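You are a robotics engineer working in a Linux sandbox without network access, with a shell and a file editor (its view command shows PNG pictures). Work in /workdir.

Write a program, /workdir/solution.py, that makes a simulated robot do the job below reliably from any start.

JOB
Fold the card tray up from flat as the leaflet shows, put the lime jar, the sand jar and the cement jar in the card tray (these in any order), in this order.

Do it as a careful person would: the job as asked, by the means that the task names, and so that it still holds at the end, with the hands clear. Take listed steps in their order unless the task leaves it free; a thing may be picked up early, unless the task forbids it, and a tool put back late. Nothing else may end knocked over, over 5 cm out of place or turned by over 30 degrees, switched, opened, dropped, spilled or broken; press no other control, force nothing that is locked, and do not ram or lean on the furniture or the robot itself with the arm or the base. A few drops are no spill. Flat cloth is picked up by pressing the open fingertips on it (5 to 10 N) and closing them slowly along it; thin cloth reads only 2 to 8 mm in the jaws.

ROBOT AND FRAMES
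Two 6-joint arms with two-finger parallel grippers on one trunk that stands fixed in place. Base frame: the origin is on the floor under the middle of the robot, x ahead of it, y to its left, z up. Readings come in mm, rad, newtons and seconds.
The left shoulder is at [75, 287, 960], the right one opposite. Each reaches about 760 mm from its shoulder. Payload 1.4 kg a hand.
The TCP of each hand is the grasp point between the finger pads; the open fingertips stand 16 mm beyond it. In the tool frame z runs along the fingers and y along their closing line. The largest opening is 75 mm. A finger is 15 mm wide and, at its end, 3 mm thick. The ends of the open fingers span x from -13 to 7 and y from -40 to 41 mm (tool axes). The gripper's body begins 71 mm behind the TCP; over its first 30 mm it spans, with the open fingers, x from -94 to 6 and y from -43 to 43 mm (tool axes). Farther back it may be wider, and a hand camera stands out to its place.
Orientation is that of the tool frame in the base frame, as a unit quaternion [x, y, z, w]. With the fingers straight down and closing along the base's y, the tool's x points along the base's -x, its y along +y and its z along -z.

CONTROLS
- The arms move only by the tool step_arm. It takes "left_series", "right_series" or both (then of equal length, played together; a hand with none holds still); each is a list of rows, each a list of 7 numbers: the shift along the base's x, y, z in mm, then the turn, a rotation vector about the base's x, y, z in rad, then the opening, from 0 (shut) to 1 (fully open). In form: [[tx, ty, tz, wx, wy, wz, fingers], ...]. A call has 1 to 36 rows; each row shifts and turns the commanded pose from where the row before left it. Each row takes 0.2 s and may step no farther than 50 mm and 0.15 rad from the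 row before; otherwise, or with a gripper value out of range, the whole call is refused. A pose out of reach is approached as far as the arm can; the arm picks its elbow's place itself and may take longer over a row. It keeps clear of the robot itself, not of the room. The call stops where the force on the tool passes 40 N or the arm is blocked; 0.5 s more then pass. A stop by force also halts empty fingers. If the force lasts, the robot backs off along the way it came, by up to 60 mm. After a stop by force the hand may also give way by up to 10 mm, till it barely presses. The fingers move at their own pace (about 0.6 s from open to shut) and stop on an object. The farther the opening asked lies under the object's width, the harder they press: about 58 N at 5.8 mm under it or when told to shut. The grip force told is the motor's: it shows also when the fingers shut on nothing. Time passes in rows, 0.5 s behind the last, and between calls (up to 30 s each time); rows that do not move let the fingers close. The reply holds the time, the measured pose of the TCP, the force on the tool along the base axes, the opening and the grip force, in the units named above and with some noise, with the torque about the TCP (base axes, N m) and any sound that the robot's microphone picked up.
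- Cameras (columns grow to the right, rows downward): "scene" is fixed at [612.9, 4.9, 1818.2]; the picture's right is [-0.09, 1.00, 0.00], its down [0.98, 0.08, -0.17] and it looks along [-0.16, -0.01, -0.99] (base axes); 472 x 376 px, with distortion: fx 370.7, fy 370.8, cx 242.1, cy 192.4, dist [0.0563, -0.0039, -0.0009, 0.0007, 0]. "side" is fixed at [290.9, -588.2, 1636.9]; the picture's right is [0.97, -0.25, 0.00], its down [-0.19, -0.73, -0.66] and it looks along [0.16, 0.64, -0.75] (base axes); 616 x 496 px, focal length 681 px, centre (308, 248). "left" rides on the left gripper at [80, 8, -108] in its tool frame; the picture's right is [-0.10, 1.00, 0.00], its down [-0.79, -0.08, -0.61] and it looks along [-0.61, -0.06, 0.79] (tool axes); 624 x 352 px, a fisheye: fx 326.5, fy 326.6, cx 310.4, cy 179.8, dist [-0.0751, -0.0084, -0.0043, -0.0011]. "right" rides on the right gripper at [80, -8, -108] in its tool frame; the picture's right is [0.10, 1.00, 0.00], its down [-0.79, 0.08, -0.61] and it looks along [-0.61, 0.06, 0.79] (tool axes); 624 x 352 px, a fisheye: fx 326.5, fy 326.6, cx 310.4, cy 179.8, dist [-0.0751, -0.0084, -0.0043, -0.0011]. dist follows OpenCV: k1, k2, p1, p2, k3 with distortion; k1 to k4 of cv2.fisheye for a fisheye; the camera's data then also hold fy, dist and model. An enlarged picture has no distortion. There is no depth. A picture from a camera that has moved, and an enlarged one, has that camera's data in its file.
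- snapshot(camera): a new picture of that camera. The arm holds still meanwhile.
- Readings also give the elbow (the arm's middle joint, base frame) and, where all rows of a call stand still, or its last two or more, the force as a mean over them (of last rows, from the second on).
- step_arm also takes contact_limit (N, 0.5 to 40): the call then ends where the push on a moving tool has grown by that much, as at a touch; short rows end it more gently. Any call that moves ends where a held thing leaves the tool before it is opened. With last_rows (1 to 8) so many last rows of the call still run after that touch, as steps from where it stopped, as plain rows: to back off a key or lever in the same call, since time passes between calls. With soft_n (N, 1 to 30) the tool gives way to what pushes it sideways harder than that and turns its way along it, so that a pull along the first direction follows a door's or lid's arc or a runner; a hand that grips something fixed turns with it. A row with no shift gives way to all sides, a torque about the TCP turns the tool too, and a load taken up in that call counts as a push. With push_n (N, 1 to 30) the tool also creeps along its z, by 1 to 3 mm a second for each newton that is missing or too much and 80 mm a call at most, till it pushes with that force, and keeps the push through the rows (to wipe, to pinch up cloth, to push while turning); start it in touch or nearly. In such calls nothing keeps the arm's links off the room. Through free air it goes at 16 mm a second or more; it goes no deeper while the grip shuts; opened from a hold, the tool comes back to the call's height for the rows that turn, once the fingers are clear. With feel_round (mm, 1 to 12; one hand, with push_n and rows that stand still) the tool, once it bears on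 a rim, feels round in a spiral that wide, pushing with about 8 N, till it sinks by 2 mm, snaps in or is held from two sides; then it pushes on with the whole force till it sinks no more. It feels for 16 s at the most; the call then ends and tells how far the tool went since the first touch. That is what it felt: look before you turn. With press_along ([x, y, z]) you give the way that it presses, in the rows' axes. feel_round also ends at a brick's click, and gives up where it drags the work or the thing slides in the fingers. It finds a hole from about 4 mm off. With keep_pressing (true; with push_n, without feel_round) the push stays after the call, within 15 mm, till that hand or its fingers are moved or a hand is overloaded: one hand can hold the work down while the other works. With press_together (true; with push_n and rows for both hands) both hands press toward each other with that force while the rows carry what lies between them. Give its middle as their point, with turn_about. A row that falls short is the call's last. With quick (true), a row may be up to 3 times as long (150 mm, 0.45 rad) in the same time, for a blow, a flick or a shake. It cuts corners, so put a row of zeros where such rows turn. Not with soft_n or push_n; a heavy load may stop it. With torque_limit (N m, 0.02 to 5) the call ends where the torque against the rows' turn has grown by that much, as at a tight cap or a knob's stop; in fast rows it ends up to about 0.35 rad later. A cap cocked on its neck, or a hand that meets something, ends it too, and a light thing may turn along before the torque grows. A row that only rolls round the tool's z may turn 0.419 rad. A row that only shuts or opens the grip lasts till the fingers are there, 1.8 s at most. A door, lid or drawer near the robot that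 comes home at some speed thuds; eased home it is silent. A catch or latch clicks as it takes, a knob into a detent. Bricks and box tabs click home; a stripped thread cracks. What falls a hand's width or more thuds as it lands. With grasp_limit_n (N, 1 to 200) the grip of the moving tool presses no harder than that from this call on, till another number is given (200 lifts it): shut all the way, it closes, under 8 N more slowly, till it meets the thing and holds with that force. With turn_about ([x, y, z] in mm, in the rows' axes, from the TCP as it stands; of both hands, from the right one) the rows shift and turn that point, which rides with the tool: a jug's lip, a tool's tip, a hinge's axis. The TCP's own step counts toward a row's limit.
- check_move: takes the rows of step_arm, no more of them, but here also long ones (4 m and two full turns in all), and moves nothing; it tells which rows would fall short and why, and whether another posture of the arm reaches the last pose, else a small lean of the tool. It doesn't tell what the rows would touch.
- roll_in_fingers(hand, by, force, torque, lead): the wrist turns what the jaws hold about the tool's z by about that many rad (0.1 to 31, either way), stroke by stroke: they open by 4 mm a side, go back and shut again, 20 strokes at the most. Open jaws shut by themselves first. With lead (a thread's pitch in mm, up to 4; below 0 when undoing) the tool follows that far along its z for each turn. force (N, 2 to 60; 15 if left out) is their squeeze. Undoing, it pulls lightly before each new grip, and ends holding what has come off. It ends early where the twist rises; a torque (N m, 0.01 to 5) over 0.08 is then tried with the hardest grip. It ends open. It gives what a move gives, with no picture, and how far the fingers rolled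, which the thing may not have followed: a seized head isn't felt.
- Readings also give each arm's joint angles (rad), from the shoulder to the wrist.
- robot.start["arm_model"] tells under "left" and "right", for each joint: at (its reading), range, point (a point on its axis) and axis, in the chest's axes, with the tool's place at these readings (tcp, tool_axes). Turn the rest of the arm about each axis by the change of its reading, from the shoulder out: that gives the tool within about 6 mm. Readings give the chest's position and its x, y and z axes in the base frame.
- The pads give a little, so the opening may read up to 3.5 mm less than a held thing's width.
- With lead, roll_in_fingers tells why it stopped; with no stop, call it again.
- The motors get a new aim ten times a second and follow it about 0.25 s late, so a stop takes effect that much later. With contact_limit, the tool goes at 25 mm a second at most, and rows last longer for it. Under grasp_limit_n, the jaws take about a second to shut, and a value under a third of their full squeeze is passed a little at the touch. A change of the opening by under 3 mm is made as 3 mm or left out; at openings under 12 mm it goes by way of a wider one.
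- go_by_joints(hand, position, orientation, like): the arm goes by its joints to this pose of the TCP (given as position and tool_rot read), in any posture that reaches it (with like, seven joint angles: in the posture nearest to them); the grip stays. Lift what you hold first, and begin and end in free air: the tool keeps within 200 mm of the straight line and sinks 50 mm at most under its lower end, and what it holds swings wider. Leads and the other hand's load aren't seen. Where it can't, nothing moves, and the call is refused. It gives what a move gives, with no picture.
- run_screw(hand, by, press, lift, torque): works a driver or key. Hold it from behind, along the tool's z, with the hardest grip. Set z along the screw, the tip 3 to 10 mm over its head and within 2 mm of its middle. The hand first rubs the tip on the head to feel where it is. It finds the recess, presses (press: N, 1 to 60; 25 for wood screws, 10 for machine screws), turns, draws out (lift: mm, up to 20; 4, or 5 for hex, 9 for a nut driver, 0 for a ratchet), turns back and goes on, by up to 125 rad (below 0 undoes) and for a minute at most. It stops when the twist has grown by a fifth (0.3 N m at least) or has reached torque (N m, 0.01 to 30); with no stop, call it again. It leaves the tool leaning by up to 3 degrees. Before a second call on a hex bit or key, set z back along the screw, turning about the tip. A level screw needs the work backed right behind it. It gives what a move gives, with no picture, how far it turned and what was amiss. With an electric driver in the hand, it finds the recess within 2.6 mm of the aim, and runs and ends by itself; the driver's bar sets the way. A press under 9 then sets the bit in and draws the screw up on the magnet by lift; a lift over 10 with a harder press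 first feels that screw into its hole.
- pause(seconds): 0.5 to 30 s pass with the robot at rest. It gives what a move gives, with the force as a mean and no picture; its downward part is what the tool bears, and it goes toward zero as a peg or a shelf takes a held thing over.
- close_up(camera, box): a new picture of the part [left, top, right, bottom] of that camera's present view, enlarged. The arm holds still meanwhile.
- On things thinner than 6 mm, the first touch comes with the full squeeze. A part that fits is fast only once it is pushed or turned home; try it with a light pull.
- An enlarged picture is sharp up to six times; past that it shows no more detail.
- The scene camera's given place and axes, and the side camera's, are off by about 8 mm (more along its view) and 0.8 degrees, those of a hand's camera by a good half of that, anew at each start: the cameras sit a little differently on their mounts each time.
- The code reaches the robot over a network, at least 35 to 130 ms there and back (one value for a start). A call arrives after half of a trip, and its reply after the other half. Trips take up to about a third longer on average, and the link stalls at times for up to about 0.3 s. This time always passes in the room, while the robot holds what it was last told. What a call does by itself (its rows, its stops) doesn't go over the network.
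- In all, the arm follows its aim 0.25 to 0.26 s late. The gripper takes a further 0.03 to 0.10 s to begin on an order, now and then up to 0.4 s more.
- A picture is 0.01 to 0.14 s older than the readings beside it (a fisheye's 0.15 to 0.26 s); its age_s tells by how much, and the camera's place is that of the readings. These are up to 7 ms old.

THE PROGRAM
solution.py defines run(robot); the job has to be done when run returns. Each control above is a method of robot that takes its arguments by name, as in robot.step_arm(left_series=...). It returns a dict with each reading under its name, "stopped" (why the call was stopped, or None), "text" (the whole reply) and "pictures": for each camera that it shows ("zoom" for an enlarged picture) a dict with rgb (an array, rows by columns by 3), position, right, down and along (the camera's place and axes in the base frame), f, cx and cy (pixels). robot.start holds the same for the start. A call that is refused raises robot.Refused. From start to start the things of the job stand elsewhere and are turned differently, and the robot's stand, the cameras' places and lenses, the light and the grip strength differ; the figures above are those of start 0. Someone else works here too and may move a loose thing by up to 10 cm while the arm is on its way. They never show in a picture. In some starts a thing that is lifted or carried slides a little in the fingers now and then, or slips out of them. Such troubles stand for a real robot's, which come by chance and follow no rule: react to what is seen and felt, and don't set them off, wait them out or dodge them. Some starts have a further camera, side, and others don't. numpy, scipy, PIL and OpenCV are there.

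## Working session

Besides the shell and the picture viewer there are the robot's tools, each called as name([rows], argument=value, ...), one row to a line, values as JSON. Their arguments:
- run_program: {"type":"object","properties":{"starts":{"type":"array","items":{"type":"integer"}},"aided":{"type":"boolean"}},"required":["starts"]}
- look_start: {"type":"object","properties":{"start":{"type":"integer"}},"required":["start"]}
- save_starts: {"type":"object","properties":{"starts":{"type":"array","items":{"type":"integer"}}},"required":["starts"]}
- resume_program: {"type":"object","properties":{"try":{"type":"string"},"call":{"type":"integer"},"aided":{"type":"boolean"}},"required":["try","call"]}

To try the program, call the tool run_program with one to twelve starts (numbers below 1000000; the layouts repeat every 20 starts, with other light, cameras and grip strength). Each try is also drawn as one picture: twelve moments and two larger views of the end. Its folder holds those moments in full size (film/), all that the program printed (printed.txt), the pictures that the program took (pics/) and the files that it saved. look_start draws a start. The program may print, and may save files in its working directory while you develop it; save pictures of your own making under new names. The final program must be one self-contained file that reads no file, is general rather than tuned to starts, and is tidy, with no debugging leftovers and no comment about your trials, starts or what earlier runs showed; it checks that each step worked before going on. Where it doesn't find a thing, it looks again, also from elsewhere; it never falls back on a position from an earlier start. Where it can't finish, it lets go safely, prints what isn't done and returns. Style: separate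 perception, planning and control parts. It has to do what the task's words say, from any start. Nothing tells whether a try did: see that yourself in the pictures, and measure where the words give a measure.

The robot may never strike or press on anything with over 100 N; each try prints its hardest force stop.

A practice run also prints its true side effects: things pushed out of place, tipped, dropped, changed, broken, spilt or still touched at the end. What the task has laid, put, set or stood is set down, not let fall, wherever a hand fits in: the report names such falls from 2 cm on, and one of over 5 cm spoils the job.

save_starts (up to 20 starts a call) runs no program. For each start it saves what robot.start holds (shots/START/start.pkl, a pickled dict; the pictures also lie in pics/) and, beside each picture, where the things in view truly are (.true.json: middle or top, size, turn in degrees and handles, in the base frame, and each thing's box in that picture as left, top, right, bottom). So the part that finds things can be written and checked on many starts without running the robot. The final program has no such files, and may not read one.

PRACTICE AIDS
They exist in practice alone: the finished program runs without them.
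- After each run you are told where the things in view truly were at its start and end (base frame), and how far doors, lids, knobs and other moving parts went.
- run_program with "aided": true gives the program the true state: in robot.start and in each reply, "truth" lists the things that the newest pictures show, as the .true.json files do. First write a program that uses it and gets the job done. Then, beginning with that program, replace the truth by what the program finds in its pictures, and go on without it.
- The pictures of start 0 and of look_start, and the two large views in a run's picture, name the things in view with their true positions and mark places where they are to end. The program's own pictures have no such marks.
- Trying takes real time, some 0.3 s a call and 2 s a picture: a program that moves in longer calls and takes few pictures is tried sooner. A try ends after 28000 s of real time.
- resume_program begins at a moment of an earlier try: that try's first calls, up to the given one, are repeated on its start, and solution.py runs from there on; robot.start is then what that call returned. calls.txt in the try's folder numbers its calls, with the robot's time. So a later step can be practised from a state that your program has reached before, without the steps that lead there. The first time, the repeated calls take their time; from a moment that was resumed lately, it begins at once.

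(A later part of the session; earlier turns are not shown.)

```bash
cd /workdir; cat src/f_job.py
```

```text
# ======================================================================================
# Control: the job
# ======================================================================================

WALL_ANGLES, EAR_ANGLES, FLAP_ANGLES = range(0, 100, 5), range(-20, 100, 8), range(0, 95, 8)


class Job:
    def __init__(self, robot):
        self.link = Link(robot)
        self.arms = {sv: Arm(self.link, sv) for sv in HAND_AT}
        self.left, self.right = self.arms[1], self.arms[-1]
        self.left.other, self.right.other = self.right, self.left
        self.cameras = Cameras(self.link)
        self.tray = self.bench = None
        self.holder = self.held_frame = self.held_wall = None
        self.doubts, self.set_down, self.mishaps = [], set(), []

    def steps(self):
        return [('find the blank', self.find_blank),
                ('calibrate the left arm', self.calibrate, self.left),
                ('calibrate the right arm', self.calibrate, self.right),
                ('survey the table', self.survey),
                ('fold up the back wall', self.fold_wall, 1),
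                ('fold up the front wall', self.fold_wall, -1),
                ('make up the right end', self.make_end, -1),
                ('make up the left end', self.make_end, 1),
                ('put the jars in the tray', self.fill)]

    def attempt(self, title, step, *arguments, tries=4):
        for number in range(tries):
            try:
                if number:
                    self.start_afresh()
                step(*arguments)
                return True
            except (Trouble, *FAILED_FITS) as trouble:
                print(f'{title}: {trouble}')
                self.let_go()
        return False

    def let_go(self):
        """Frees both hands, the one that holds the tray last."""
        for arm in sorted(self.arms.values(), key=lambda arm: arm is self.holder):
            arm.withdraw()
        if self.holder and not self.tray.closed:
            self.tray = self.tray.folded({self.held_wall: 75.0})
        self.holder = None

    def start_afresh(self):
        self.park()
        if self.tray:
            self.look_from_overhead()

    def park(self):
        for arm in self.arms.values():
            arm.park()

    # ---- looking

    def views_of_table(self, arm, *close_up):
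        """The scene camera's view and, for as long as more are asked for, this hand's views."""
        yield self.cameras.overhead(*close_up)
        for aim in searching_aims(arm.sv):
            arm.rise()
            arm.hover(BASE, [aim])
            view = self.cameras.in_hand(arm)
            arm.park()
            yield view

    def find_blank(self):
        """Finds the blank, and from it how the scene camera truly sits. If that camera doesn't
        show it, a hand's view has to do."""
        self.park()
        for by_hand, view in enumerate(self.views_of_table(self.left)):
            guess = search_place(view, Tray(380, 150), span=240, swing=30)
            close_up = self.cameras.overhead(guess.x, guess.y, 290)
            given = close_up.frame
            self.tray = find_flat_blank(close_up, guess, (8, 8, 12, 0.8, 0.8, 0.8))
            if self.tray:
                self.cameras.correction = close_up.frame @ given.inverse()
            elif by_hand:
                self.tray = find_flat_blank(view, guess, (10, 10, 10, 4, 4, 4))
            if self.tray:
                return
        raise Trouble('the blank is not seen')

    def guesses(self):
        """The tray in each of the states that the last piece of work may have left it in."""
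        return [self.tray.folded(folds) for folds in self.doubts] or [self.tray]

    def look_from_overhead(self):
        for view in self.views_of_table(self.left, self.tray.x, self.tray.y, 350):
            seen = find_tray(view, self.guesses(), 160, {})
            if seen is not None:
                self.tray = seen
                return
        raise Trouble('the tray is not seen')

    def glance(self, arm, creases):
        """The tray as this hand's camera shows it. A held one can't have gone far."""
        seen = find_tray(self.cameras.in_hand(arm), self.guesses(), 12 if self.holder else 112, creases)
        if seen is None:
            raise Trouble(f'the {arm.name} camera does not see the tray')
        return seen

    def look(self, arm, aim, creases):
        """Looks from this aim, and follows the tray if it has been moved."""
        for _ in range(3):
            arm.hover(self.tray.frame, [aim])
            last, self.tray = self.tray, self.glance(arm, creases)
            if self.tray.distance_to(last) < 20:
                return
        raise Trouble('the tray does not lie still')

    def calibrate(self, arm):
        """Finds the arm's errors from its camera's views of the flat blank."""
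        tray, model, views, sightings = self.tray, arm.model, [], []
        for aim in calibration_aims(model, arm.sv, tray, arm.q):
            try:
                arm.hover(tray.frame, [aim])
            except Trouble:
                continue
            view = self.cameras.in_hand(arm)
            views.append(view)
            view.frame = tray.frame @ search_place(view, tray, 64, 6).frame.inverse() @ view.frame
            _, edges = fit_edges(view, tray, (0, 0, 0), (20, 20, 20, 4, 4, 4), reaches=(20, 12, 6, 3, 3))
            if len(edges.points) >= max(50, 0.7 * edges.looked_for):
                sightings.append(Sighting(view, edges.only(slice(0, None, 3)), arm.joints, arm.heading))
                if len(sightings) in (2, 5):
                    fit_arm(model, tray, sightings)
        arm.park()
        if len(sightings) < 6 or not settle_arm(model, tray, sightings, views) or self.blank_has_moved():
            model.errors = model.USUAL_ERRORS.copy()
            raise Trouble('too few views of the blank agree')
        if arm is self.left:
            self.centre_on(model, [seen.q for seen in sightings])
        arm.drop_aim()

    def blank_has_moved(self):
        before = self.tray
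        self.look_from_overhead()
        now, self.tray = self.tray, before
        return now.distance_to(before) > 8

    def centre_on(self, model, postures):
        """On average an arm knows its hand's place better than the scene camera knows its own."""
        shift = np.mean([model.chain(q)[0].pos - model.true_tool(q).pos for q in postures], 0) * (1, 1, 0)
        model.errors[3, :3] += shift
        self.cameras.correction = Frame(shift) @ self.cameras.correction
        self.tray = replace(self.tray, x=self.tray.x + shift[0], y=self.tray.y + shift[1])

    def find_jars(self):
        jars, near = {}, (420, -30)
        for view in self.views_of_table(self.right, *near, 330):
            for name in LID_COLOURS.keys() - jars.keys():
                jar = find_jar(view, name, near, 370)
                if jar:
                    jars[name] = jar
            if len(jars) == len(LID_COLOURS):
                return jars
        raise Trouble('not all the jars are seen')

    def survey(self):
        self.park()
        self.look_from_overhead()
        jars = self.find_jars()
        clutter = find_clutter(self.cameras.overhead(), self.tray, jars.values())
        self.bench = Bench(self.tray.x - WALL_HEIGHT, clutter, [jar.pos for jar in jars.values()])

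    # ---- holding and moving the tray

    def take_wall(self, arm, su, grip):
        """Comes down over a raised long wall and shuts on it."""
        frame, sag = self.tray.frame, su * 24 * cosd(self.tray.fold('wall', su)) * U
        closing = [grip.but(width=62 * share, force=NOTHING, moment=NOTHING).shifted(sag * share)
                   for share in (1, 0.85, 0.7, 0.55, 0.4, 0.25, 0.25, 0)]
        above = closing[0].shifted((75 - grip.tip[2]) * Z)
        arm.hover(frame, [above.shifted(35 * Z), above], grasp_limit_n=NO_GRIP_LIMIT)
        arm.move(frame, [closing[0].shifted(18 * Z)])
        arm.move(frame, closing, step=6, hold=3)
        self.holder, self.held_frame, self.held_wall = arm, frame, ('wall', su)
        self.check_hold()
        self.tray = self.tray.folded({self.held_wall: 90.0})

    def check_hold(self):
        if not self.holder.holds_card:
            raise Trouble('the wall is not between the fingers')

    def carry(self, x, y):
        """The holding hand slides the tray to (x, y) and squares it."""
        grip = self.holder.aim.placed(self.held_frame.inverse()).but(force=NOTHING, moment=NOTHING)
        self.holder.move(self.held_frame, [grip.shifted(Z)])
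        self.tray = replace(self.tray, x=x, y=y, yaw=0.0)
        self.held_frame = self.tray.frame
        self.holder.move(self.held_frame, [grip.shifted(Z), grip], step=12, turn_step=0.04)
        self.check_hold()

    def release(self):
        arm, self.holder = self.holder, None
        arm.move(BASE, [arm.aim.but(force=NOTHING, moment=NOTHING)])
        arm.set_jaws(50)
        arm.move(BASE, [arm.aim.shifted(100 * Z)])

    def push_back(self, x, y):
        """A tray that lies close to the robot leaves no room for a hand at its front wall."""
        self.look(self.left, look_aim(1), {})
        self.take_wall(self.left, 1, wall_grip(1, 40))
        self.carry(x, y)
        self.release()
        self.left.park()

    def slide_nearer(self):
        """Drags the blank under both fingertips, to bring its back wall well within reach."""
        def aim(height, press=0.0):
            return Aim(np.array([-20, 0, CARD + height]), across(1, 0, 8), 60.0, -press * Z)

        arm = self.left
        x, y = self.bench.spot(min(395, self.tray.x), max(self.tray.y, 165), jar_gap=305, overhang=12)
        way = np.array([x - self.tray.x, y - self.tray.y, 0])
        if norm(way) < 10:
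            return False
        arm.hover(self.tray.frame, [aim(60), aim(22), aim(14)])
        arm.move(self.tray.frame, [aim(4), aim(0, 8)], step=5)
        self.tray = replace(self.tray, x=x, y=y)
        drag = aim(0).but(force=5.5 * way / norm(way) - 8 * Z)
        arm.move(self.tray.frame, [drag, aim(0), aim(12)], step=6)
        return True

    # ---- the long walls

    def fold_wall(self, su):
        arm, wall, height = self.left, ('wall', su), 24
        self.raise_wall(su)
        self.take_wall(arm, su, wall_grip(su, height))
        self.carry(*self.bench.spot(400, max(self.tray.y, 165), jar_gap=305))
        for top in range(64 if su > 0 else 44, 30, -2):
            if arm.can_reach(self.held_frame, overfold_aims(su, height, top)):
                break
        arm.push(self.held_frame, overfold_aims(su, height, top), turn_step=0.05, hold=12)
        arm.move(self.held_frame, [wall_grip(su, height, top - 25, 3, 0.4), wall_grip(su, height, 0, 1)],
                 turn_step=0.08)
        self.release()
        self.tray = self.tray.folded({wall: 80.0, ('ear', su, 1): -5.0, ('ear', su, -1): -5.0})
        self.look(arm, look_aim(1), {wall: WALL_ANGLES})
        if self.tray.fold(*wall) < (78 if su > 0 else 62):
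            raise Trouble('the wall springs back too far')

    def raise_wall(self, su):
        """Works a long wall up, a little more with each go, till it can be taken from above."""
        arm, wall, dip = self.left, ('wall', su), 3.3 - 0.7 * su
        for _ in range(14):
            self.look(arm, Pry(su).overview(), {wall: WALL_ANGLES} if wall in self.tray.folds else {})
            frame, pry = self.tray.frame, Pry(su, self.tray.fold(*wall), dip)
            if pry.angle > 48:
                return
            if su > 0 and not arm.can_reach(Frame(12 * U) @ frame, pry.extremes()) and self.slide_nearer():
                continue
            arm.hover(frame, [pry.hover(45), pry.hover(14)], step=20, grasp_limit_n=NO_GRIP_LIMIT)
            self.tray = self.tray.folded({wall: pry.angle})
            try:
                arm.move(frame, pry.land(), step=5)
                if pry.angle > 28:
                    self.gather_wall(frame, pry)
                else:
                    dip = np.clip(dip + self.pry_wall(frame, pry), 0, 7)
            except Trouble as trouble:
                print(f'raising a wall: {trouble}')
                arm.withdraw()
        raise Trouble('the wall does not come up')

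    def pry_wall(self, frame, pry):
        """Gives the change of dip to try next: the outer fingertip may have stuck on the table
        short of the wall's edge, or have passed over it."""
        def pinned_at():
            return abs(frame.inverse()(arm.tool(arm.aim.offset))[0])

        arm = self.left
        arm.move(frame, pry.clamp(), hold=2, grasp_limit_n=16)
        change = -1.3 if pinned_at() > pry.CREASE + 5 else 0.8
        if arm.grip_force > 5:
            arm.move(frame, pry.lift(), turn_step=0.04, hold=10, grasp_limit_n=15)
            change *= arm.grip_force < 3
            arm.move(frame, pry.let_go()[:1], hold=1, grasp_limit_n=NO_GRIP_LIMIT)
            self.tray = self.tray.folded({('wall', pry.su): pry.angle + 13})
        arm.move(frame, pry.let_go()[1:], grasp_limit_n=NO_GRIP_LIMIT)
        arm.move(frame, [pry.aim(pinned_at(), height=9)])
        return change

    def gather_wall(self, frame, pry):
        arm, su = self.left, pry.su
        try:
            arm.move(frame, pry.gather(pry.OPEN, 6), grasp_limit_n=30)
        except Stopped:
            arm.move(frame, pry.gather(arm.width, 3), grasp_limit_n=30)
        arm.set_jaws(0, grasp_limit_n=30)
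        if not 1.2 < arm.width < 8:
            raise Trouble('the wall slipped from the fingers')
        arm.move(frame, [wall_grip(su, 2, -4, 6), wall_grip(su, 2, 26, 4, 0.6)], turn_step=0.06, hold=5,
                 grasp_limit_n=30)
        loose = wall_grip(su, 2, -8, 3)
        arm.move(frame, [loose], turn_step=0.08)
        loose = loose.but(width=56.0, force=NOTHING).shifted(su * 14 * U + 4 * Z)
        arm.move(frame, [loose], step=5, hold=1, grasp_limit_n=NO_GRIP_LIMIT)
        arm.move(frame, [loose.shifted(70 * Z)])
        self.tray = self.tray.folded({('wall', su): 60.0})

    # ---- the ends

    def hold_front_wall(self, sv):
        arm = self.arms[-sv]
        if self.holder is not arm:
            self.look(arm, look_aim(-sv), {})
            self.take_wall(arm, -1, hold_aim(sv))

    def make_end(self, sv):
        if sv in self.tray.closed:
            return
        worker = self.arms[sv]
        x, y = self.bench.spot(350, 130, 332) if sv < 0 else self.bench.spot(390, 60, 200)
        if self.tray.x < x - 25 and not self.holder:
            self.push_back(x, y)
        elif norm((self.tray.x - x, self.tray.y - y)) > 20:
            self.hold_front_wall(-1)
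            self.carry(x, y)
        if self.holder is worker:
            self.release()
            worker.park()
        self.hold_front_wall(sv)
        self.doubts = []  # the holding hand has seen the flap from across the tray, where its state shows
        slack = 0 if self.tray.closed else -6
        self.holder.move(self.held_frame, [hold_aim(sv, slack)])
        self.tray = self.tray.folded({('wall', -1): 90.0 + slack})
        flat = self.tray.fold('outer', sv) < 25 and self.tray.fold('inner', sv) < 35
        self.look(worker, look_aim(sv), {('ear', su, sv): EAR_ANGLES for su in (1, -1) if flat})
        if flat:
            for su in (1, -1):
                self.fold_ear(su, sv)
            self.raise_flap(sv, slack)
        self.close_end(sv)

    def close_end(self, sv):
        worker = self.arms[sv]
        self.check_hold()
        self.holder.move(self.held_frame, [hold_aim(sv).but(moment=0.1 * V * (not self.tray.closed))])
        if not self.tray.closed:
            self.stroke(worker, *upright_aims(sv), step=6, hold=3)
        self.tray = self.tray.folded({('wall', 1): 87.0, ('wall', -1): 90.0})
        self.roll_flap(sv)
        worker.park()

    def stroke(self, arm, above, work, retreat, **options):
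        arm.hover(self.tray.frame, above)
        arm.move(self.tray.frame, work, **options)
        arm.move(self.tray.frame, retreat, step=18)

    def fold_ear(self, su, sv):
        """Once an end is shut the walls no longer give, and an ear that stands out would jam the flap."""
        worker, ear, top = self.arms[sv], ('ear', su, sv), 167 if self.tray.closed else 156
        for _ in range(3):
            if self.tray.fold(*ear) > 62:
                return
            self.stroke(worker, *ear_aims(su, sv, self.tray.fold('wall', su), top), step=8, hold=8)
            self.tray = self.tray.folded({ear: 78.0})
            self.look(worker, look_aim(sv), {ear: EAR_ANGLES})
        if self.tray.fold(*ear) <= 62:
            raise Trouble('an ear does not stay in')

    def raise_flap(self, sv, slack):
        """The holding hand lifts the tray, so that the other one gets a finger under the flap."""
        worker, frame, loose = self.arms[sv], self.tray.frame, hold_aim(sv, slack, press=0)
        above, under, swing, arc, retreat = raise_aims(sv, self.tray)
        self.doubts = [flap_folds(sv, state) for state in (FLAT, BENT, RAISED)]
        self.holder.move(self.held_frame, [loose, loose.shifted(34 * Z)], step=6)
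        worker.hover(frame, above)
        self.check_hold()
        worker.move(frame, under, step=4, hold=1)
        self.check_hold()
        self.holder.move(self.held_frame, [loose, hold_aim(sv, slack)], step=6)
        worker.move(frame, swing, step=3)
        worker.move(frame, arc, step=5, hold=5)
        worker.move(frame, retreat, step=15)
        self.tray, self.doubts = self.tray.folded({**ear_folds(sv, 83), **flap_folds(sv, RAISED)}), []
        self.look(worker, look_aim(sv).shifted(25 * Z), {('outer', sv): FLAP_ANGLES})
        if self.tray.fold('outer', sv) < 25:
            self.tray = self.tray.folded(flap_folds(sv, BENT))
            raise Trouble('the end flap did not come up')

    def roll_flap(self, sv):
        """Rolls the inner wall down, pinches the end flat and presses its top till the tabs click."""
        worker, frame, clicks = self.arms[sv], self.tray.frame, self.link.clicks
        above, roll = roll_aims(sv, self.tray)
        self.doubts = [flap_folds(sv, state) for state in (RAISED, CURLED, SUNK, HOME)]
        worker.hover(frame, above)
        worker.move(frame, roll, step=6)
        for gap in (8.7, 9.1, 8.7, 9.5, 8.3, 9.1, 8.7, 9.9, 8.0, 9.3, 8.7, 9.1):
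            worker.push(frame, seat_aims(sv, gap), step=4, holding=True)
            worker.set_jaws(16)
            if self.link.clicks >= clicks + 2:
                break
            worker.move(frame, [along(sv, 0, END_WALL, 20, 0, 16.0)], hold=2)
        if self.link.clicks == clicks:
            raise Trouble('the tabs did not click')
        self.tray, self.doubts = self.tray.with_end_closed(sv), []
        worker.move(frame, [along(sv, 0, END_WALL, z, 0, 36.0) for z in (15, 15, 90)])

    # ---- the jars

    def fill(self):
        if self.holder:
            self.release()
        for _ in range(8):
            self.start_afresh()
            jars = self.find_jars()
            name = next_jar(jars, self.tray, self.set_down, self.mishaps)
            if name is None:
                return
            self.set_down.discard(name)
            try:
                self.move_jar(name, jars)
                self.set_down.add(name)
            except Trouble as trouble:
                print(f'moving the {name} jar: {trouble}')
                self.mishaps.append(name)
                self.let_go()
        raise Trouble('not all the jars stand in the tray')

    def move_jar(self, name, jars):
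        """The right hand moves the jar, while the left one watches that the tray stays put."""
        arm = self.right
        self.left.hover(self.tray.frame, [WATCH_AIM])
        jar, plan = self.take_jar(name, jars)
        grasp, target, lift = plan.grasp.holding, plan.target, plan.lift * Z
        try:
            arm.move(BASE, [grasp.placed(jar).shifted(lift)], step=15, holding=True)
            for _ in range(3):
                arm.hover(BASE, [grasp.placed(target).shifted(lift)], step=25, holding=True)
                seen = self.glance(self.left, {}) if stands(jar) else self.tray
                if seen.distance_to(self.tray) < 12:
                    break
                target, self.tray = seen.frame @ self.tray.frame.inverse() @ target, seen
            self.set_jar_down(grasp.placed(target), lift)
        except Trouble:
            if arm.holds_jar:
                back = grasp.placed(jar)
                arm.move(BASE, [arm.aim.holding.shifted(lift + (back.tip - arm.aim.tip) * Z)])
                self.set_jar_down(back, lift)
            raise

    def take_jar(self, name, jars):
        """Closes in on the jar by the hand's camera and shuts on it; gives its frame and the plan."""
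        arm, jar, nearing = self.right, jars[name], [75, 36]
        others = [at for other, at in jars.items() if other != name]
        for _ in range(5):
            if len(nearing) == 2:
                plan = plan_transfer(arm.model, arm.q, jar, others, self.tray, self.bench.jar_places)
                if not stands(jar):
                    arm.move(BASE, [plan.entry.backed(75).placed(jar).shifted(50 * Z)])
            arm.hover(jar, [plan.entry.backed(nearing.pop(0))], grasp_limit_n=NO_GRIP_LIMIT)
            last, jar = jar, find_jar_again(self.cameras.in_hand(arm), name, jar)
            if jar is None:
                raise Trouble('the hand does not see it')
            if norm(middle(jar) - middle(last)) > (20 if nearing else 6):
                arm.move(last, [plan.entry.backed(75)])
                nearing = [75, 36]
            elif not nearing:
                break
        else:
            raise Trouble('it does not keep still')
        arm.move(jar, [plan.entry.backed(36), plan.entry], step=10)
        closing = [plan.grasp.but(width=width).shifted((plan.entry.tip - plan.grasp.tip) * share)
                   for width, share in ((58, 0.6), (50, 0.25), (40, 0))]
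        arm.move(jar, [*closing, plan.grasp.holding], hold=2)
        self.check_jar()
        return jar, plan

    def check_jar(self):
        if not self.right.holds_jar:
            raise Trouble('it is not between the fingers')

    def set_jar_down(self, aim, lift):
        arm = self.right
        arm.hover(BASE, [aim.shifted(lift)], step=25, holding=True)
        arm.move(BASE, [aim.shifted(18 * Z)], step=15, holding=True)
        arm.move(BASE, [aim.shifted(-3 * Z)], step=4, hold=1, holding=True)
        self.check_jar()
        arm.set_jaws(64)
        arm.move(BASE, [aim.but(width=64.0, grip=None).shifted(70 * Z)], step=20)


def run(robot):
    job = Job(robot)
    steps = job.steps()
    for number, step in enumerate(steps):
        if not job.attempt(*step):
            print('Not done:', '; '.join(title for title, *_ in steps[number:]))
            return
    print('The tray is folded and holds the three jars.')
```

```bash
cd /workdir; cat src/a_base.py src/b_see.py
```

```text
"""Fold a roll-end card tray up from its flat blank and stand three jars in it.

Lengths are in mm, forces in N, moments in N m and angles in degrees (joint angles in rad).
The tray's frame lies on the table under the middle of its floor: u runs across the tray, away
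from the robot, and v along it, to the robot's left. su = +1 names the back wall and -1 the front
wall; sv = +1 names the left end and -1 the right end.
"""
import re
from dataclasses import dataclass, field, replace
from itertools import product

import cv2
import numpy as np
from scipy.optimize import least_squares
from scipy.spatial.transform import Rotation


class Trouble(Exception):
    """A step did not go as planned."""


# ======================================================================================
# Geometry
# ======================================================================================

TABLE = 740.0
U, V, Z = np.eye(3)
DOWN = np.diag([-1.0, 1.0, -1.0])
norm = np.linalg.norm


def sind(angle):
    return np.sin(np.radians(angle))


def cosd(angle):
    return np.cos(np.radians(angle))


def rotation(vector):
    return cv2.Rodrigues(np.array(vector, float))[0]


def rotation_vector(matrix):
    return Rotation.from_matrix(matrix).as_rotvec()


def turn(axis, angle):
    return rotation(axis * np.radians(angle))


def squared_up(matrix):
    left, _, right = np.linalg.svd(np.array(matrix, float))
    return left @ right


class Frame:
    """A rigid placement; calling it takes points from its own axes to the outer ones."""

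    def __init__(self, pos=(0, 0, 0), rot=np.eye(3)):
        self.pos, self.rot = np.array(pos, float), rot

    def __call__(self, points):
        return np.asarray(points, float) @ self.rot.T + self.pos

    def __matmul__(self, other):
        return Frame(self(other.pos), self.rot @ other.rot)

    def inverse(self):
        return Frame(-self.pos @ self.rot, self.rot.T)

    def nudged(self, change):
        """Shifted by change[:3] and turned about its origin by change[3:] degrees."""
        return Frame(self.pos + change[:3], rotation(np.radians(change[3:])) @ self.rot)

    @staticmethod
    def hinged(point, rot):
        return Frame(point - rot @ point, rot)

    @staticmethod
    def on_table(x, y, yaw=0.0):
        return Frame((x, y, TABLE), turn(Z, yaw))


# ======================================================================================
# Models of the tray and of the arms
# ======================================================================================

CARD = 3.0
WALL_HINGE, WALL_HEIGHT = 66.5, 58.0
EAR_HINGE, END_WALL = 105.0, 106.5
FLAP_END = 231.6
JAR_RADIUS, JAR_HEIGHT, LID_HEIGHT, DISH_FLOOR = 22.5, 66.0, 12.0, 4.0


def cut_panels():
    """Name -> (parent, hinge point, hinge axis, corners on the flat blank), parents first."""
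    def strip(near, near_half, far, far_half):
        return np.array([(near_half, near), (far_half, far), (-far_half, far), (-near_half, near)])

    panels = {'floor': (None, None, None, strip(-108.5, WALL_HINGE, 108.5, WALL_HINGE))}
    for su in (1, -1):
        panels['wall', su] = ('floor', (su * WALL_HINGE, 0), -su * V,
                              strip(WALL_HINGE, 105.9, 124.4, 105.9)[:, ::-1] * (su, 1))
    ear = np.array([(70, EAR_HINGE), (122.4, EAR_HINGE), (120, 143), (107, 167.4), (70, 167.4)])
    for sv in (1, -1):
        for su in (1, -1):
            panels['ear', su, sv] = (('wall', su), (0, sv * EAR_HINGE), sv * U, ear * (su, sv))
        parent = 'floor'
        for part, shape in (('outer', (108.5, 68, 166.5, 68)), ('top', (166.5, 64, 173, 64)),
                            ('inner', (173, 63.8, 229, 60.8))):
            panels[part, sv] = (parent, (0, sv * shape[0]), sv * U, strip(*shape) * (1, sv))
            parent = (part, sv)
    return panels


def rim_points(panels, spacing=5.0):
    """Points round every panel, with their directions along the rim and their panels' numbers."""
    points, tangents, owners = [], [], []
    for number, (_, _, _, corners) in enumerate(panels.values()):
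        for a, b in zip(corners, np.roll(corners, -1, 0)):
            count = max(1, round(norm(b - a) / spacing))
            points += [(*(a + (b - a) * (k + 0.5) / count), CARD / 2) for k in range(count)]
            tangents += [(*(b - a) / norm(b - a), 0)] * count
            owners += [number] * count
    return np.array(points), np.array(tangents), np.array(owners)


PANELS = cut_panels()
RIM, RIM_TANGENT, RIM_OWNER = rim_points(PANELS)


FLAT, BENT, RAISED = (0, 0, 0), (7, 35, 0), (45, 18, 1)
CURLED, SUNK, HOME = (50, 48, 60), (15, 45, 58), (90, 81, 99)


def flap_folds(sv, state):
    """The three creases of an end flap that is in one of the states above."""
    return {(part, sv): angle for part, angle in zip(('outer', 'top', 'inner'), state)}


def ear_folds(sv, angle):
    return {('ear', su, sv): angle for su in (1, -1)}


@dataclass(frozen=True)
class Tray:
    """Where the tray lies, how far each of its creases is folded, and which ends have clicked shut."""
    x: float
    y: float
    yaw: float = 0.0
    folds: dict = field(default_factory=dict)
    closed: tuple = ()

    @property
    def frame(self):
        return Frame.on_table(self.x, self.y, self.yaw)

    @property
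    def loose_creases(self):
        return [name for name in self.folds if name[0] == 'wall' or name[-1] not in self.closed]

    def distance_to(self, other):
        return np.hypot(self.x - other.x, self.y - other.y)

    def fold(self, *name):
        return self.folds.get(name, 0.0)

    def folded(self, changes):
        return replace(self, folds={**self.folds, **changes})

    def with_end_closed(self, sv):
        tray = self.folded({**flap_folds(sv, HOME), **ear_folds(sv, 90)})
        return replace(tray, closed=(*self.closed, sv))

    def panel_frames(self):
        frames = {'floor': self.frame}
        for name, (parent, point, axis, _) in PANELS.items():
            if parent:
                crease = Frame.hinged(np.array([*point, CARD / 2]), turn(axis, self.fold(*name)))
                frames[name] = frames[parent] @ crease
        return list(frames.values())

    def place(self, points, owners):
        """Points of the flat blank, carried to where their panels now are."""
        frames = self.panel_frames()
        rot, pos = np.array([f.rot for f in frames]), np.array([f.pos for f in frames])
        return np.einsum('nij,...nj->...ni', rot[owners], points) + pos[owners]


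def stands(jar):
    """A jar's frame lies in the middle of its foot, with z toward its lid."""
    return jar.rot[2, 2] > 0.5


def middle(jar):
    return jar(JAR_HEIGHT / 2 * Z)


class ArmModel:
    """An arm's kinematics, with its joints' give and the errors that calibration finds."""
    JOINTS = [0, 1, 3, 4, 5, 6]
    LINK_MASS = np.array([0, 1.4, 0.98, 0.47, 0.4, 0.75])
    STIFFNESS = np.array([80, 80, 80, 10, 10, 10.0])
    FLEX = np.radians([0.13, 0.06, 0.14, 0.35, 0.42, 0.3])
    STICKING = np.radians([0.15, 0.38, 0.33, 0.22, 0.26, 0.23])
    # Errors, six each: joint zeros, camera mount, sag per N m, shoulder mount, backlash.
    USUAL_ERRORS = np.array([[0] * 6, [0] * 6, [0, 0, 0.3, 0.5, 0.3, 0.1], [0] * 6, [0] * 6])
    ERROR_SPREAD = np.array([[2] * 6, [5, 5, 5, 0.4, 0.4, 0.4], [0.01, 0.05, 0.1, 0.2, 0.3, 0.1],
                             [15, 15, 10, 1, 1, 1], [0.15] * 6])

    def __init__(self, start, hand):
        model = start['arm_model'][hand]
        chest = Frame(start['chest position'], np.array(start['chest axes'], float).T)
        self.zero = np.array(model['at'])[self.JOINTS]
        self.low, self.high = np.array(model['range'], float)[self.JOINTS].T
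        self.low[2] = max(self.low[2], np.radians(22))  # short of the stretched elbow
        self.points = chest(np.array(model['point'])[self.JOINTS])
        axes = np.array(model['axis'])[self.JOINTS] @ chest.rot.T
        self.axes = axes / norm(axes, axis=1, keepdims=True)
        self.tool = chest @ Frame(model['tcp'], squared_up(np.transpose(model['tool_axes'])))
        tool = Frame(start[hand + '_position'],
                     Rotation.from_quat(start[hand + '_tool_rot']).as_matrix())
        self.mount = tool.inverse() @ camera_frame(start['pictures'][hand])
        self.errors = self.USUAL_ERRORS.copy()

    def chain(self, q):
        """The tool's frame as the robot reads it, and each joint's place and axis."""
        link, points, axes = Frame(), [], []
        for point, axis, angle in zip(self.points, self.axes, q - self.zero):
            points.append(link(point))
            axes.append(link.rot @ axis)
            link = link @ Frame.hinged(point, rotation(axis * angle))
        return link @ self.tool, np.array(points), np.array(axes)

    def weight_torques(self, q):
        tool, points, axes = self.chain(q)
        centres = np.r_[points[1:2], (points[1:5] + points[2:6]) / 2, [tool((-40, 0, -100))]]
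        levers = [self.LINK_MASS[i:] @ (centres[i:] - points[i]) for i in range(6)]
        return -9.81e-3 * np.cross(axes, levers)[:, 2]

    def true_tool(self, q, errors=None, torques=None, heading=0):
        zeros, _, sag, shoulder, backlash = self.errors if errors is None else errors
        torques = self.weight_torques(q) if torques is None else torques
        tool = self.chain(q + np.radians(zeros + sag * torques + backlash * heading))[0]
        origin = Frame(self.points[0])
        return origin.nudged(shoulder) @ origin.inverse() @ tool

    def true_mount(self, errors=None):
        return self.mount.nudged((self.errors if errors is None else errors)[1])

    def solve(self, target, q):
        """Joint angles near q that truly bring the tool nearest to target, and by how much they miss."""
        for _ in range(40):
            now = self.true_tool(q)
            miss = np.r_[target.pos - now.pos, 200 * rotation_vector(target.rot @ now.rot.T)]
            if norm(miss) < 0.03:
                break
            tool, points, axes = self.chain(q)
            jacobian = np.r_[np.cross(axes, tool.pos - points).T, 200 * axes.T]
            pull = jacobian.T @ miss
            jacobian[:, np.where(pull > 0, q >= self.high, q <= self.low)] = 0
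            step = np.linalg.solve(jacobian.T @ jacobian + 25 * np.eye(6), jacobian.T @ miss)
            q = np.clip(q + step / max(1, np.abs(step).max() / 0.4), self.low, self.high)
        return q, norm(miss)


# ======================================================================================
# Perception
# ======================================================================================

FAILED_FITS = (ValueError, IndexError, cv2.error)


def camera_frame(picture):
    axes = np.transpose([picture['right'], picture['down'], picture['along']])
    return Frame(picture['position'], squared_up(axes))


class View:
    """A picture, its lens, and the frame from which it was truly taken."""
    DARK, CARD_WARMTH = 0.55, 0.124

    def __init__(self, picture, frame=None):
        self.frame = frame or camera_frame(picture)
        self.model, self.dist = picture.get('model'), picture.get('dist')
        self.focal = np.array([picture['f'], picture.get('fy', picture['f'])])
        self.centre = np.array([picture['cx'], picture['cy']])
        self.rgb = np.asarray(picture['rgb'], np.float32)
        smooth = cv2.GaussianBlur(self.rgb, (0, 0), 0.8)
        self.grey = smooth.mean(-1)
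        self.warmth = (smooth[..., 0] - smooth[..., 2]) / (smooth.sum(-1) + 30)
        # Card is +1, the table -1, and the robot's dark parts, which may hide either, are 0.
        lit = self.grey > self.DARK * np.percentile(self.grey, 85)
        table = np.percentile(self.warmth[self.grey >= np.percentile(self.grey, 75)], 25)
        cardness = np.clip((self.warmth - table - self.CARD_WARMTH / 2) / 0.04, -1, 1)
        self.cardness = np.where(lit | (cardness > 0), cardness, 0).astype(np.float32)

    def through_lens(self, local):
        x, y, depth = np.moveaxis(local, -1, 0)
        if self.model == 'fisheye':
            radius = np.hypot(x, y) + 1e-9
            angle = np.arctan2(radius, depth)
            bend = np.polyval([*self.dist[::-1], 1], np.minimum(angle, 1.25) ** 2)
            x, y = x * angle * bend / radius, y * angle * bend / radius
        else:
            x, y = x / depth, y / depth
            if self.model == 'radial':
                k1, k2, p1, p2, k3 = self.dist
                r2 = x * x + y * y
                bend = np.polyval([k3, k2, k1, 1], r2)
                x, y = (x * bend + 2 * p1 * x * y + p2 * (r2 + 2 * x * x),
                        y * bend + p1 * (r2 + 2 * y * y) + 2 * p2 * x * y)
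        return np.stack([x, y], -1) * self.focal + self.centre

    def pixels(self, points, frame=None):
        return self.through_lens((frame or self.frame).inverse()(points))

    @staticmethod
    def read(image, pixels, outside=np.nan):
        flat = pixels.reshape(-1, pixels.shape[-2], 2).astype(np.float32)
        values = cv2.remap(image, flat, None, cv2.INTER_LINEAR, borderValue=(outside,) * 3)
        return values.reshape(pixels.shape[:-1] + image.shape[2:])


def rim_faces():
    return RIM + np.array([-CARD / 2 * Z, CARD / 2 * Z])[:, None]


def silhouette(view, tray):
    """The mask of what the tray covers in this view."""
    mask = np.zeros(view.grey.shape, np.uint8)
    for face in view.pixels(tray.place(rim_faces(), RIM_OWNER)):
        for number in range(len(PANELS)):
            corners = np.round(face[RIM_OWNER == number] * 16).astype(np.int32)
            cv2.fillPoly(mask, [corners], 1, shift=4)
    return cv2.morphologyEx(mask, cv2.MORPH_CLOSE, np.ones((7, 7), np.uint8))


def contour(view, tray):
    """The rim points that stand out against the background: points on the blank, their panels,
    their pixels and the outward normals in the picture."""
    faces = rim_faces()
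    pixels = view.pixels(tray.place(faces, RIM_OWNER))
    along = view.pixels(tray.place(faces[0] + RIM_TANGENT, RIM_OWNER)) - pixels[0]
    normals = along[:, ::-1] * (1, -1) / (norm(along, axis=1, keepdims=True) + 1e-9)
    mask = silhouette(view, tray).astype(np.float32)
    found = []
    for outward in (normals, -normals):
        face = (((pixels[1] - pixels[0]) * outward).sum(1) > 0).astype(int)
        index = np.arange(len(RIM))
        spots = pixels[face, index]
        beyond = view.read(mask, spots + np.array([2.0, 6.0])[:, None, None] * outward, 0)
        free = np.flatnonzero(beyond.max(0) < 0.5)
        found.append((faces[face, index][free], RIM_OWNER[free], spots[free], outward[free]))
    return [np.concatenate(part) for part in zip(*found)]


def search_place(view, tray, span, swing):
    """The tray's best place within span mm and swing degrees, on a coarse and then a fine grid."""
    for step, yaw_step in ((16.0, 6.0), (4.0, 1.5))[span < 16:]:
        points, owners, _, normals = contour(view, tray)
        points, normals = tray.place(points, owners)[::2], normals[::2]
        slopes = [((view.pixels(points + axis) - view.pixels(points)) * normals).sum(1)
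                  for axis in (U, V)]
        outward = np.transpose([*slopes, np.zeros(len(points))])
        outward *= step / (norm(outward, axis=1, keepdims=True) + 1e-9)
        inside, outside = tray.frame.inverse()([points - outward, points + outward])
        shifts = np.arange(-round(span / step), round(span / step) + 1) * step
        grid = np.array(list(product(shifts, shifts, [0])))
        choices = []
        for change in np.arange(-round(swing / yaw_step), round(swing / yaw_step) + 1) * yaw_step:
            frame = replace(tray, yaw=tray.yaw + change).frame
            card, ground = (view.read(view.cardness, view.pixels(frame(side) + grid[:, None]), 0)
                            for side in (inside, outside))
            scores = (card - ground).sum(1) - 0.01 * (norm(grid, axis=1) + abs(change))
            choices.append((scores.max(), *grid[scores.argmax(), :2], change))
        _, dx, dy, change = max(choices)
        tray = replace(tray, x=tray.x + dx, y=tray.y + dy, yaw=tray.yaw + change)
        span, swing = step, yaw_step
    return tray


def search_fold(view, tray, name, angles):
    """The tray with this crease at whichever of the angles covers the card in the picture best."""
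    expected = tray.fold(*name)

    def score(angle):
        covered = view.cardness[silhouette(view, tray.folded({name: angle})) > 0].sum()
        return covered - 1.5 * abs(angle - expected)

    return tray.folded({name: float(max(angles, key=score))})


@dataclass
class Edges:
    """Rim points of the blank, each with the edge in the picture that it belongs to."""
    points: np.ndarray
    owners: np.ndarray
    pixels: np.ndarray
    normals: np.ndarray
    looked_for: int

    def misfit(self, view, tray, frame=None):
        placed = view.pixels(tray.place(self.points, self.owners), frame)
        return ((placed - self.pixels) * self.normals).sum(1)

    def only(self, keep):
        return Edges(self.points[keep], self.owners[keep], self.pixels[keep], self.normals[keep],
                     self.looked_for)


def match_edges(view, tray, reach):
    """Looks across the tray's contour, up to reach pixels, for the step from card to table."""
    points, owners, spots, normals = contour(view, tray)
    offsets = np.arange(-reach - 2, reach + 2.1, 0.5)
    lines = spots[:, None] + offsets[None, :, None] * normals[:, None]
    warmth, grey = view.read(view.warmth, lines), view.read(view.grey, lines)
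    drops = np.nan_to_num(warmth[:, :-8] - warmth[:, 8:])
    drops[~(grey[:, 8:] > 0.75 * grey[:, :-8])] = 0
    rows = np.arange(len(points))[:, None]
    window = np.clip(drops.argmax(1)[:, None] + np.arange(-1, 10), 0, len(offsets) - 1)
    weights = np.maximum(0, -np.diff(np.nan_to_num(warmth[rows, window]))) ** 2 + 1e-12
    offset = (weights * (offsets[window[:, :-1]] + 0.25)).sum(1) / weights.sum(1)
    in_sight = np.abs(view.read(view.cardness, lines[:, [0, -1]], 0)).min(1) > 0.3
    edges = Edges(points, owners, spots + offset[:, None] * normals, normals, int(in_sight.sum()))
    return edges.only(drops.max(1) > 0.045)


def fit_edges(view, tray, place_spread, camera_spread, fold_spread=None, reaches=(10, 5, 3, 3)):
    """Adjusts the tray's place, the camera's frame and the named creases to the edges in the
    picture, each within about its spread. Gives the tray and the edges that agree with it."""
    names = list(fold_spread or {})
    spread = np.r_[place_spread, camera_spread, [fold_spread[name] for name in names]]
    first_tray, first_frame = tray, view.frame

    def adjusted(scaled):
        change = scaled * spread
        folds = {name: first_tray.fold(*name) + step for name, step in zip(names, change[9:])}
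        x, y, yaw = change[:3] + (first_tray.x, first_tray.y, first_tray.yaw)
        return replace(first_tray.folded(folds), x=x, y=y, yaw=yaw), first_frame.nudged(change[3:9])

    scaled = np.zeros(len(spread))
    for reach in reaches:
        edges = match_edges(view, tray, reach)
        scale = max(0.6, reach / 5)

        def residuals(values):
            misfit = edges.misfit(view, *adjusted(values))
            softened = np.sign(misfit) * scale * np.sqrt(np.log1p((misfit / scale) ** 2))
            return np.r_[softened, values]

        scaled = least_squares(residuals, scaled, method='lm', xtol=1e-3, ftol=1e-3).x
        tray, view.frame = adjusted(scaled)
    return tray, edges.only(np.abs(edges.misfit(view, tray)) < 1.5)
```

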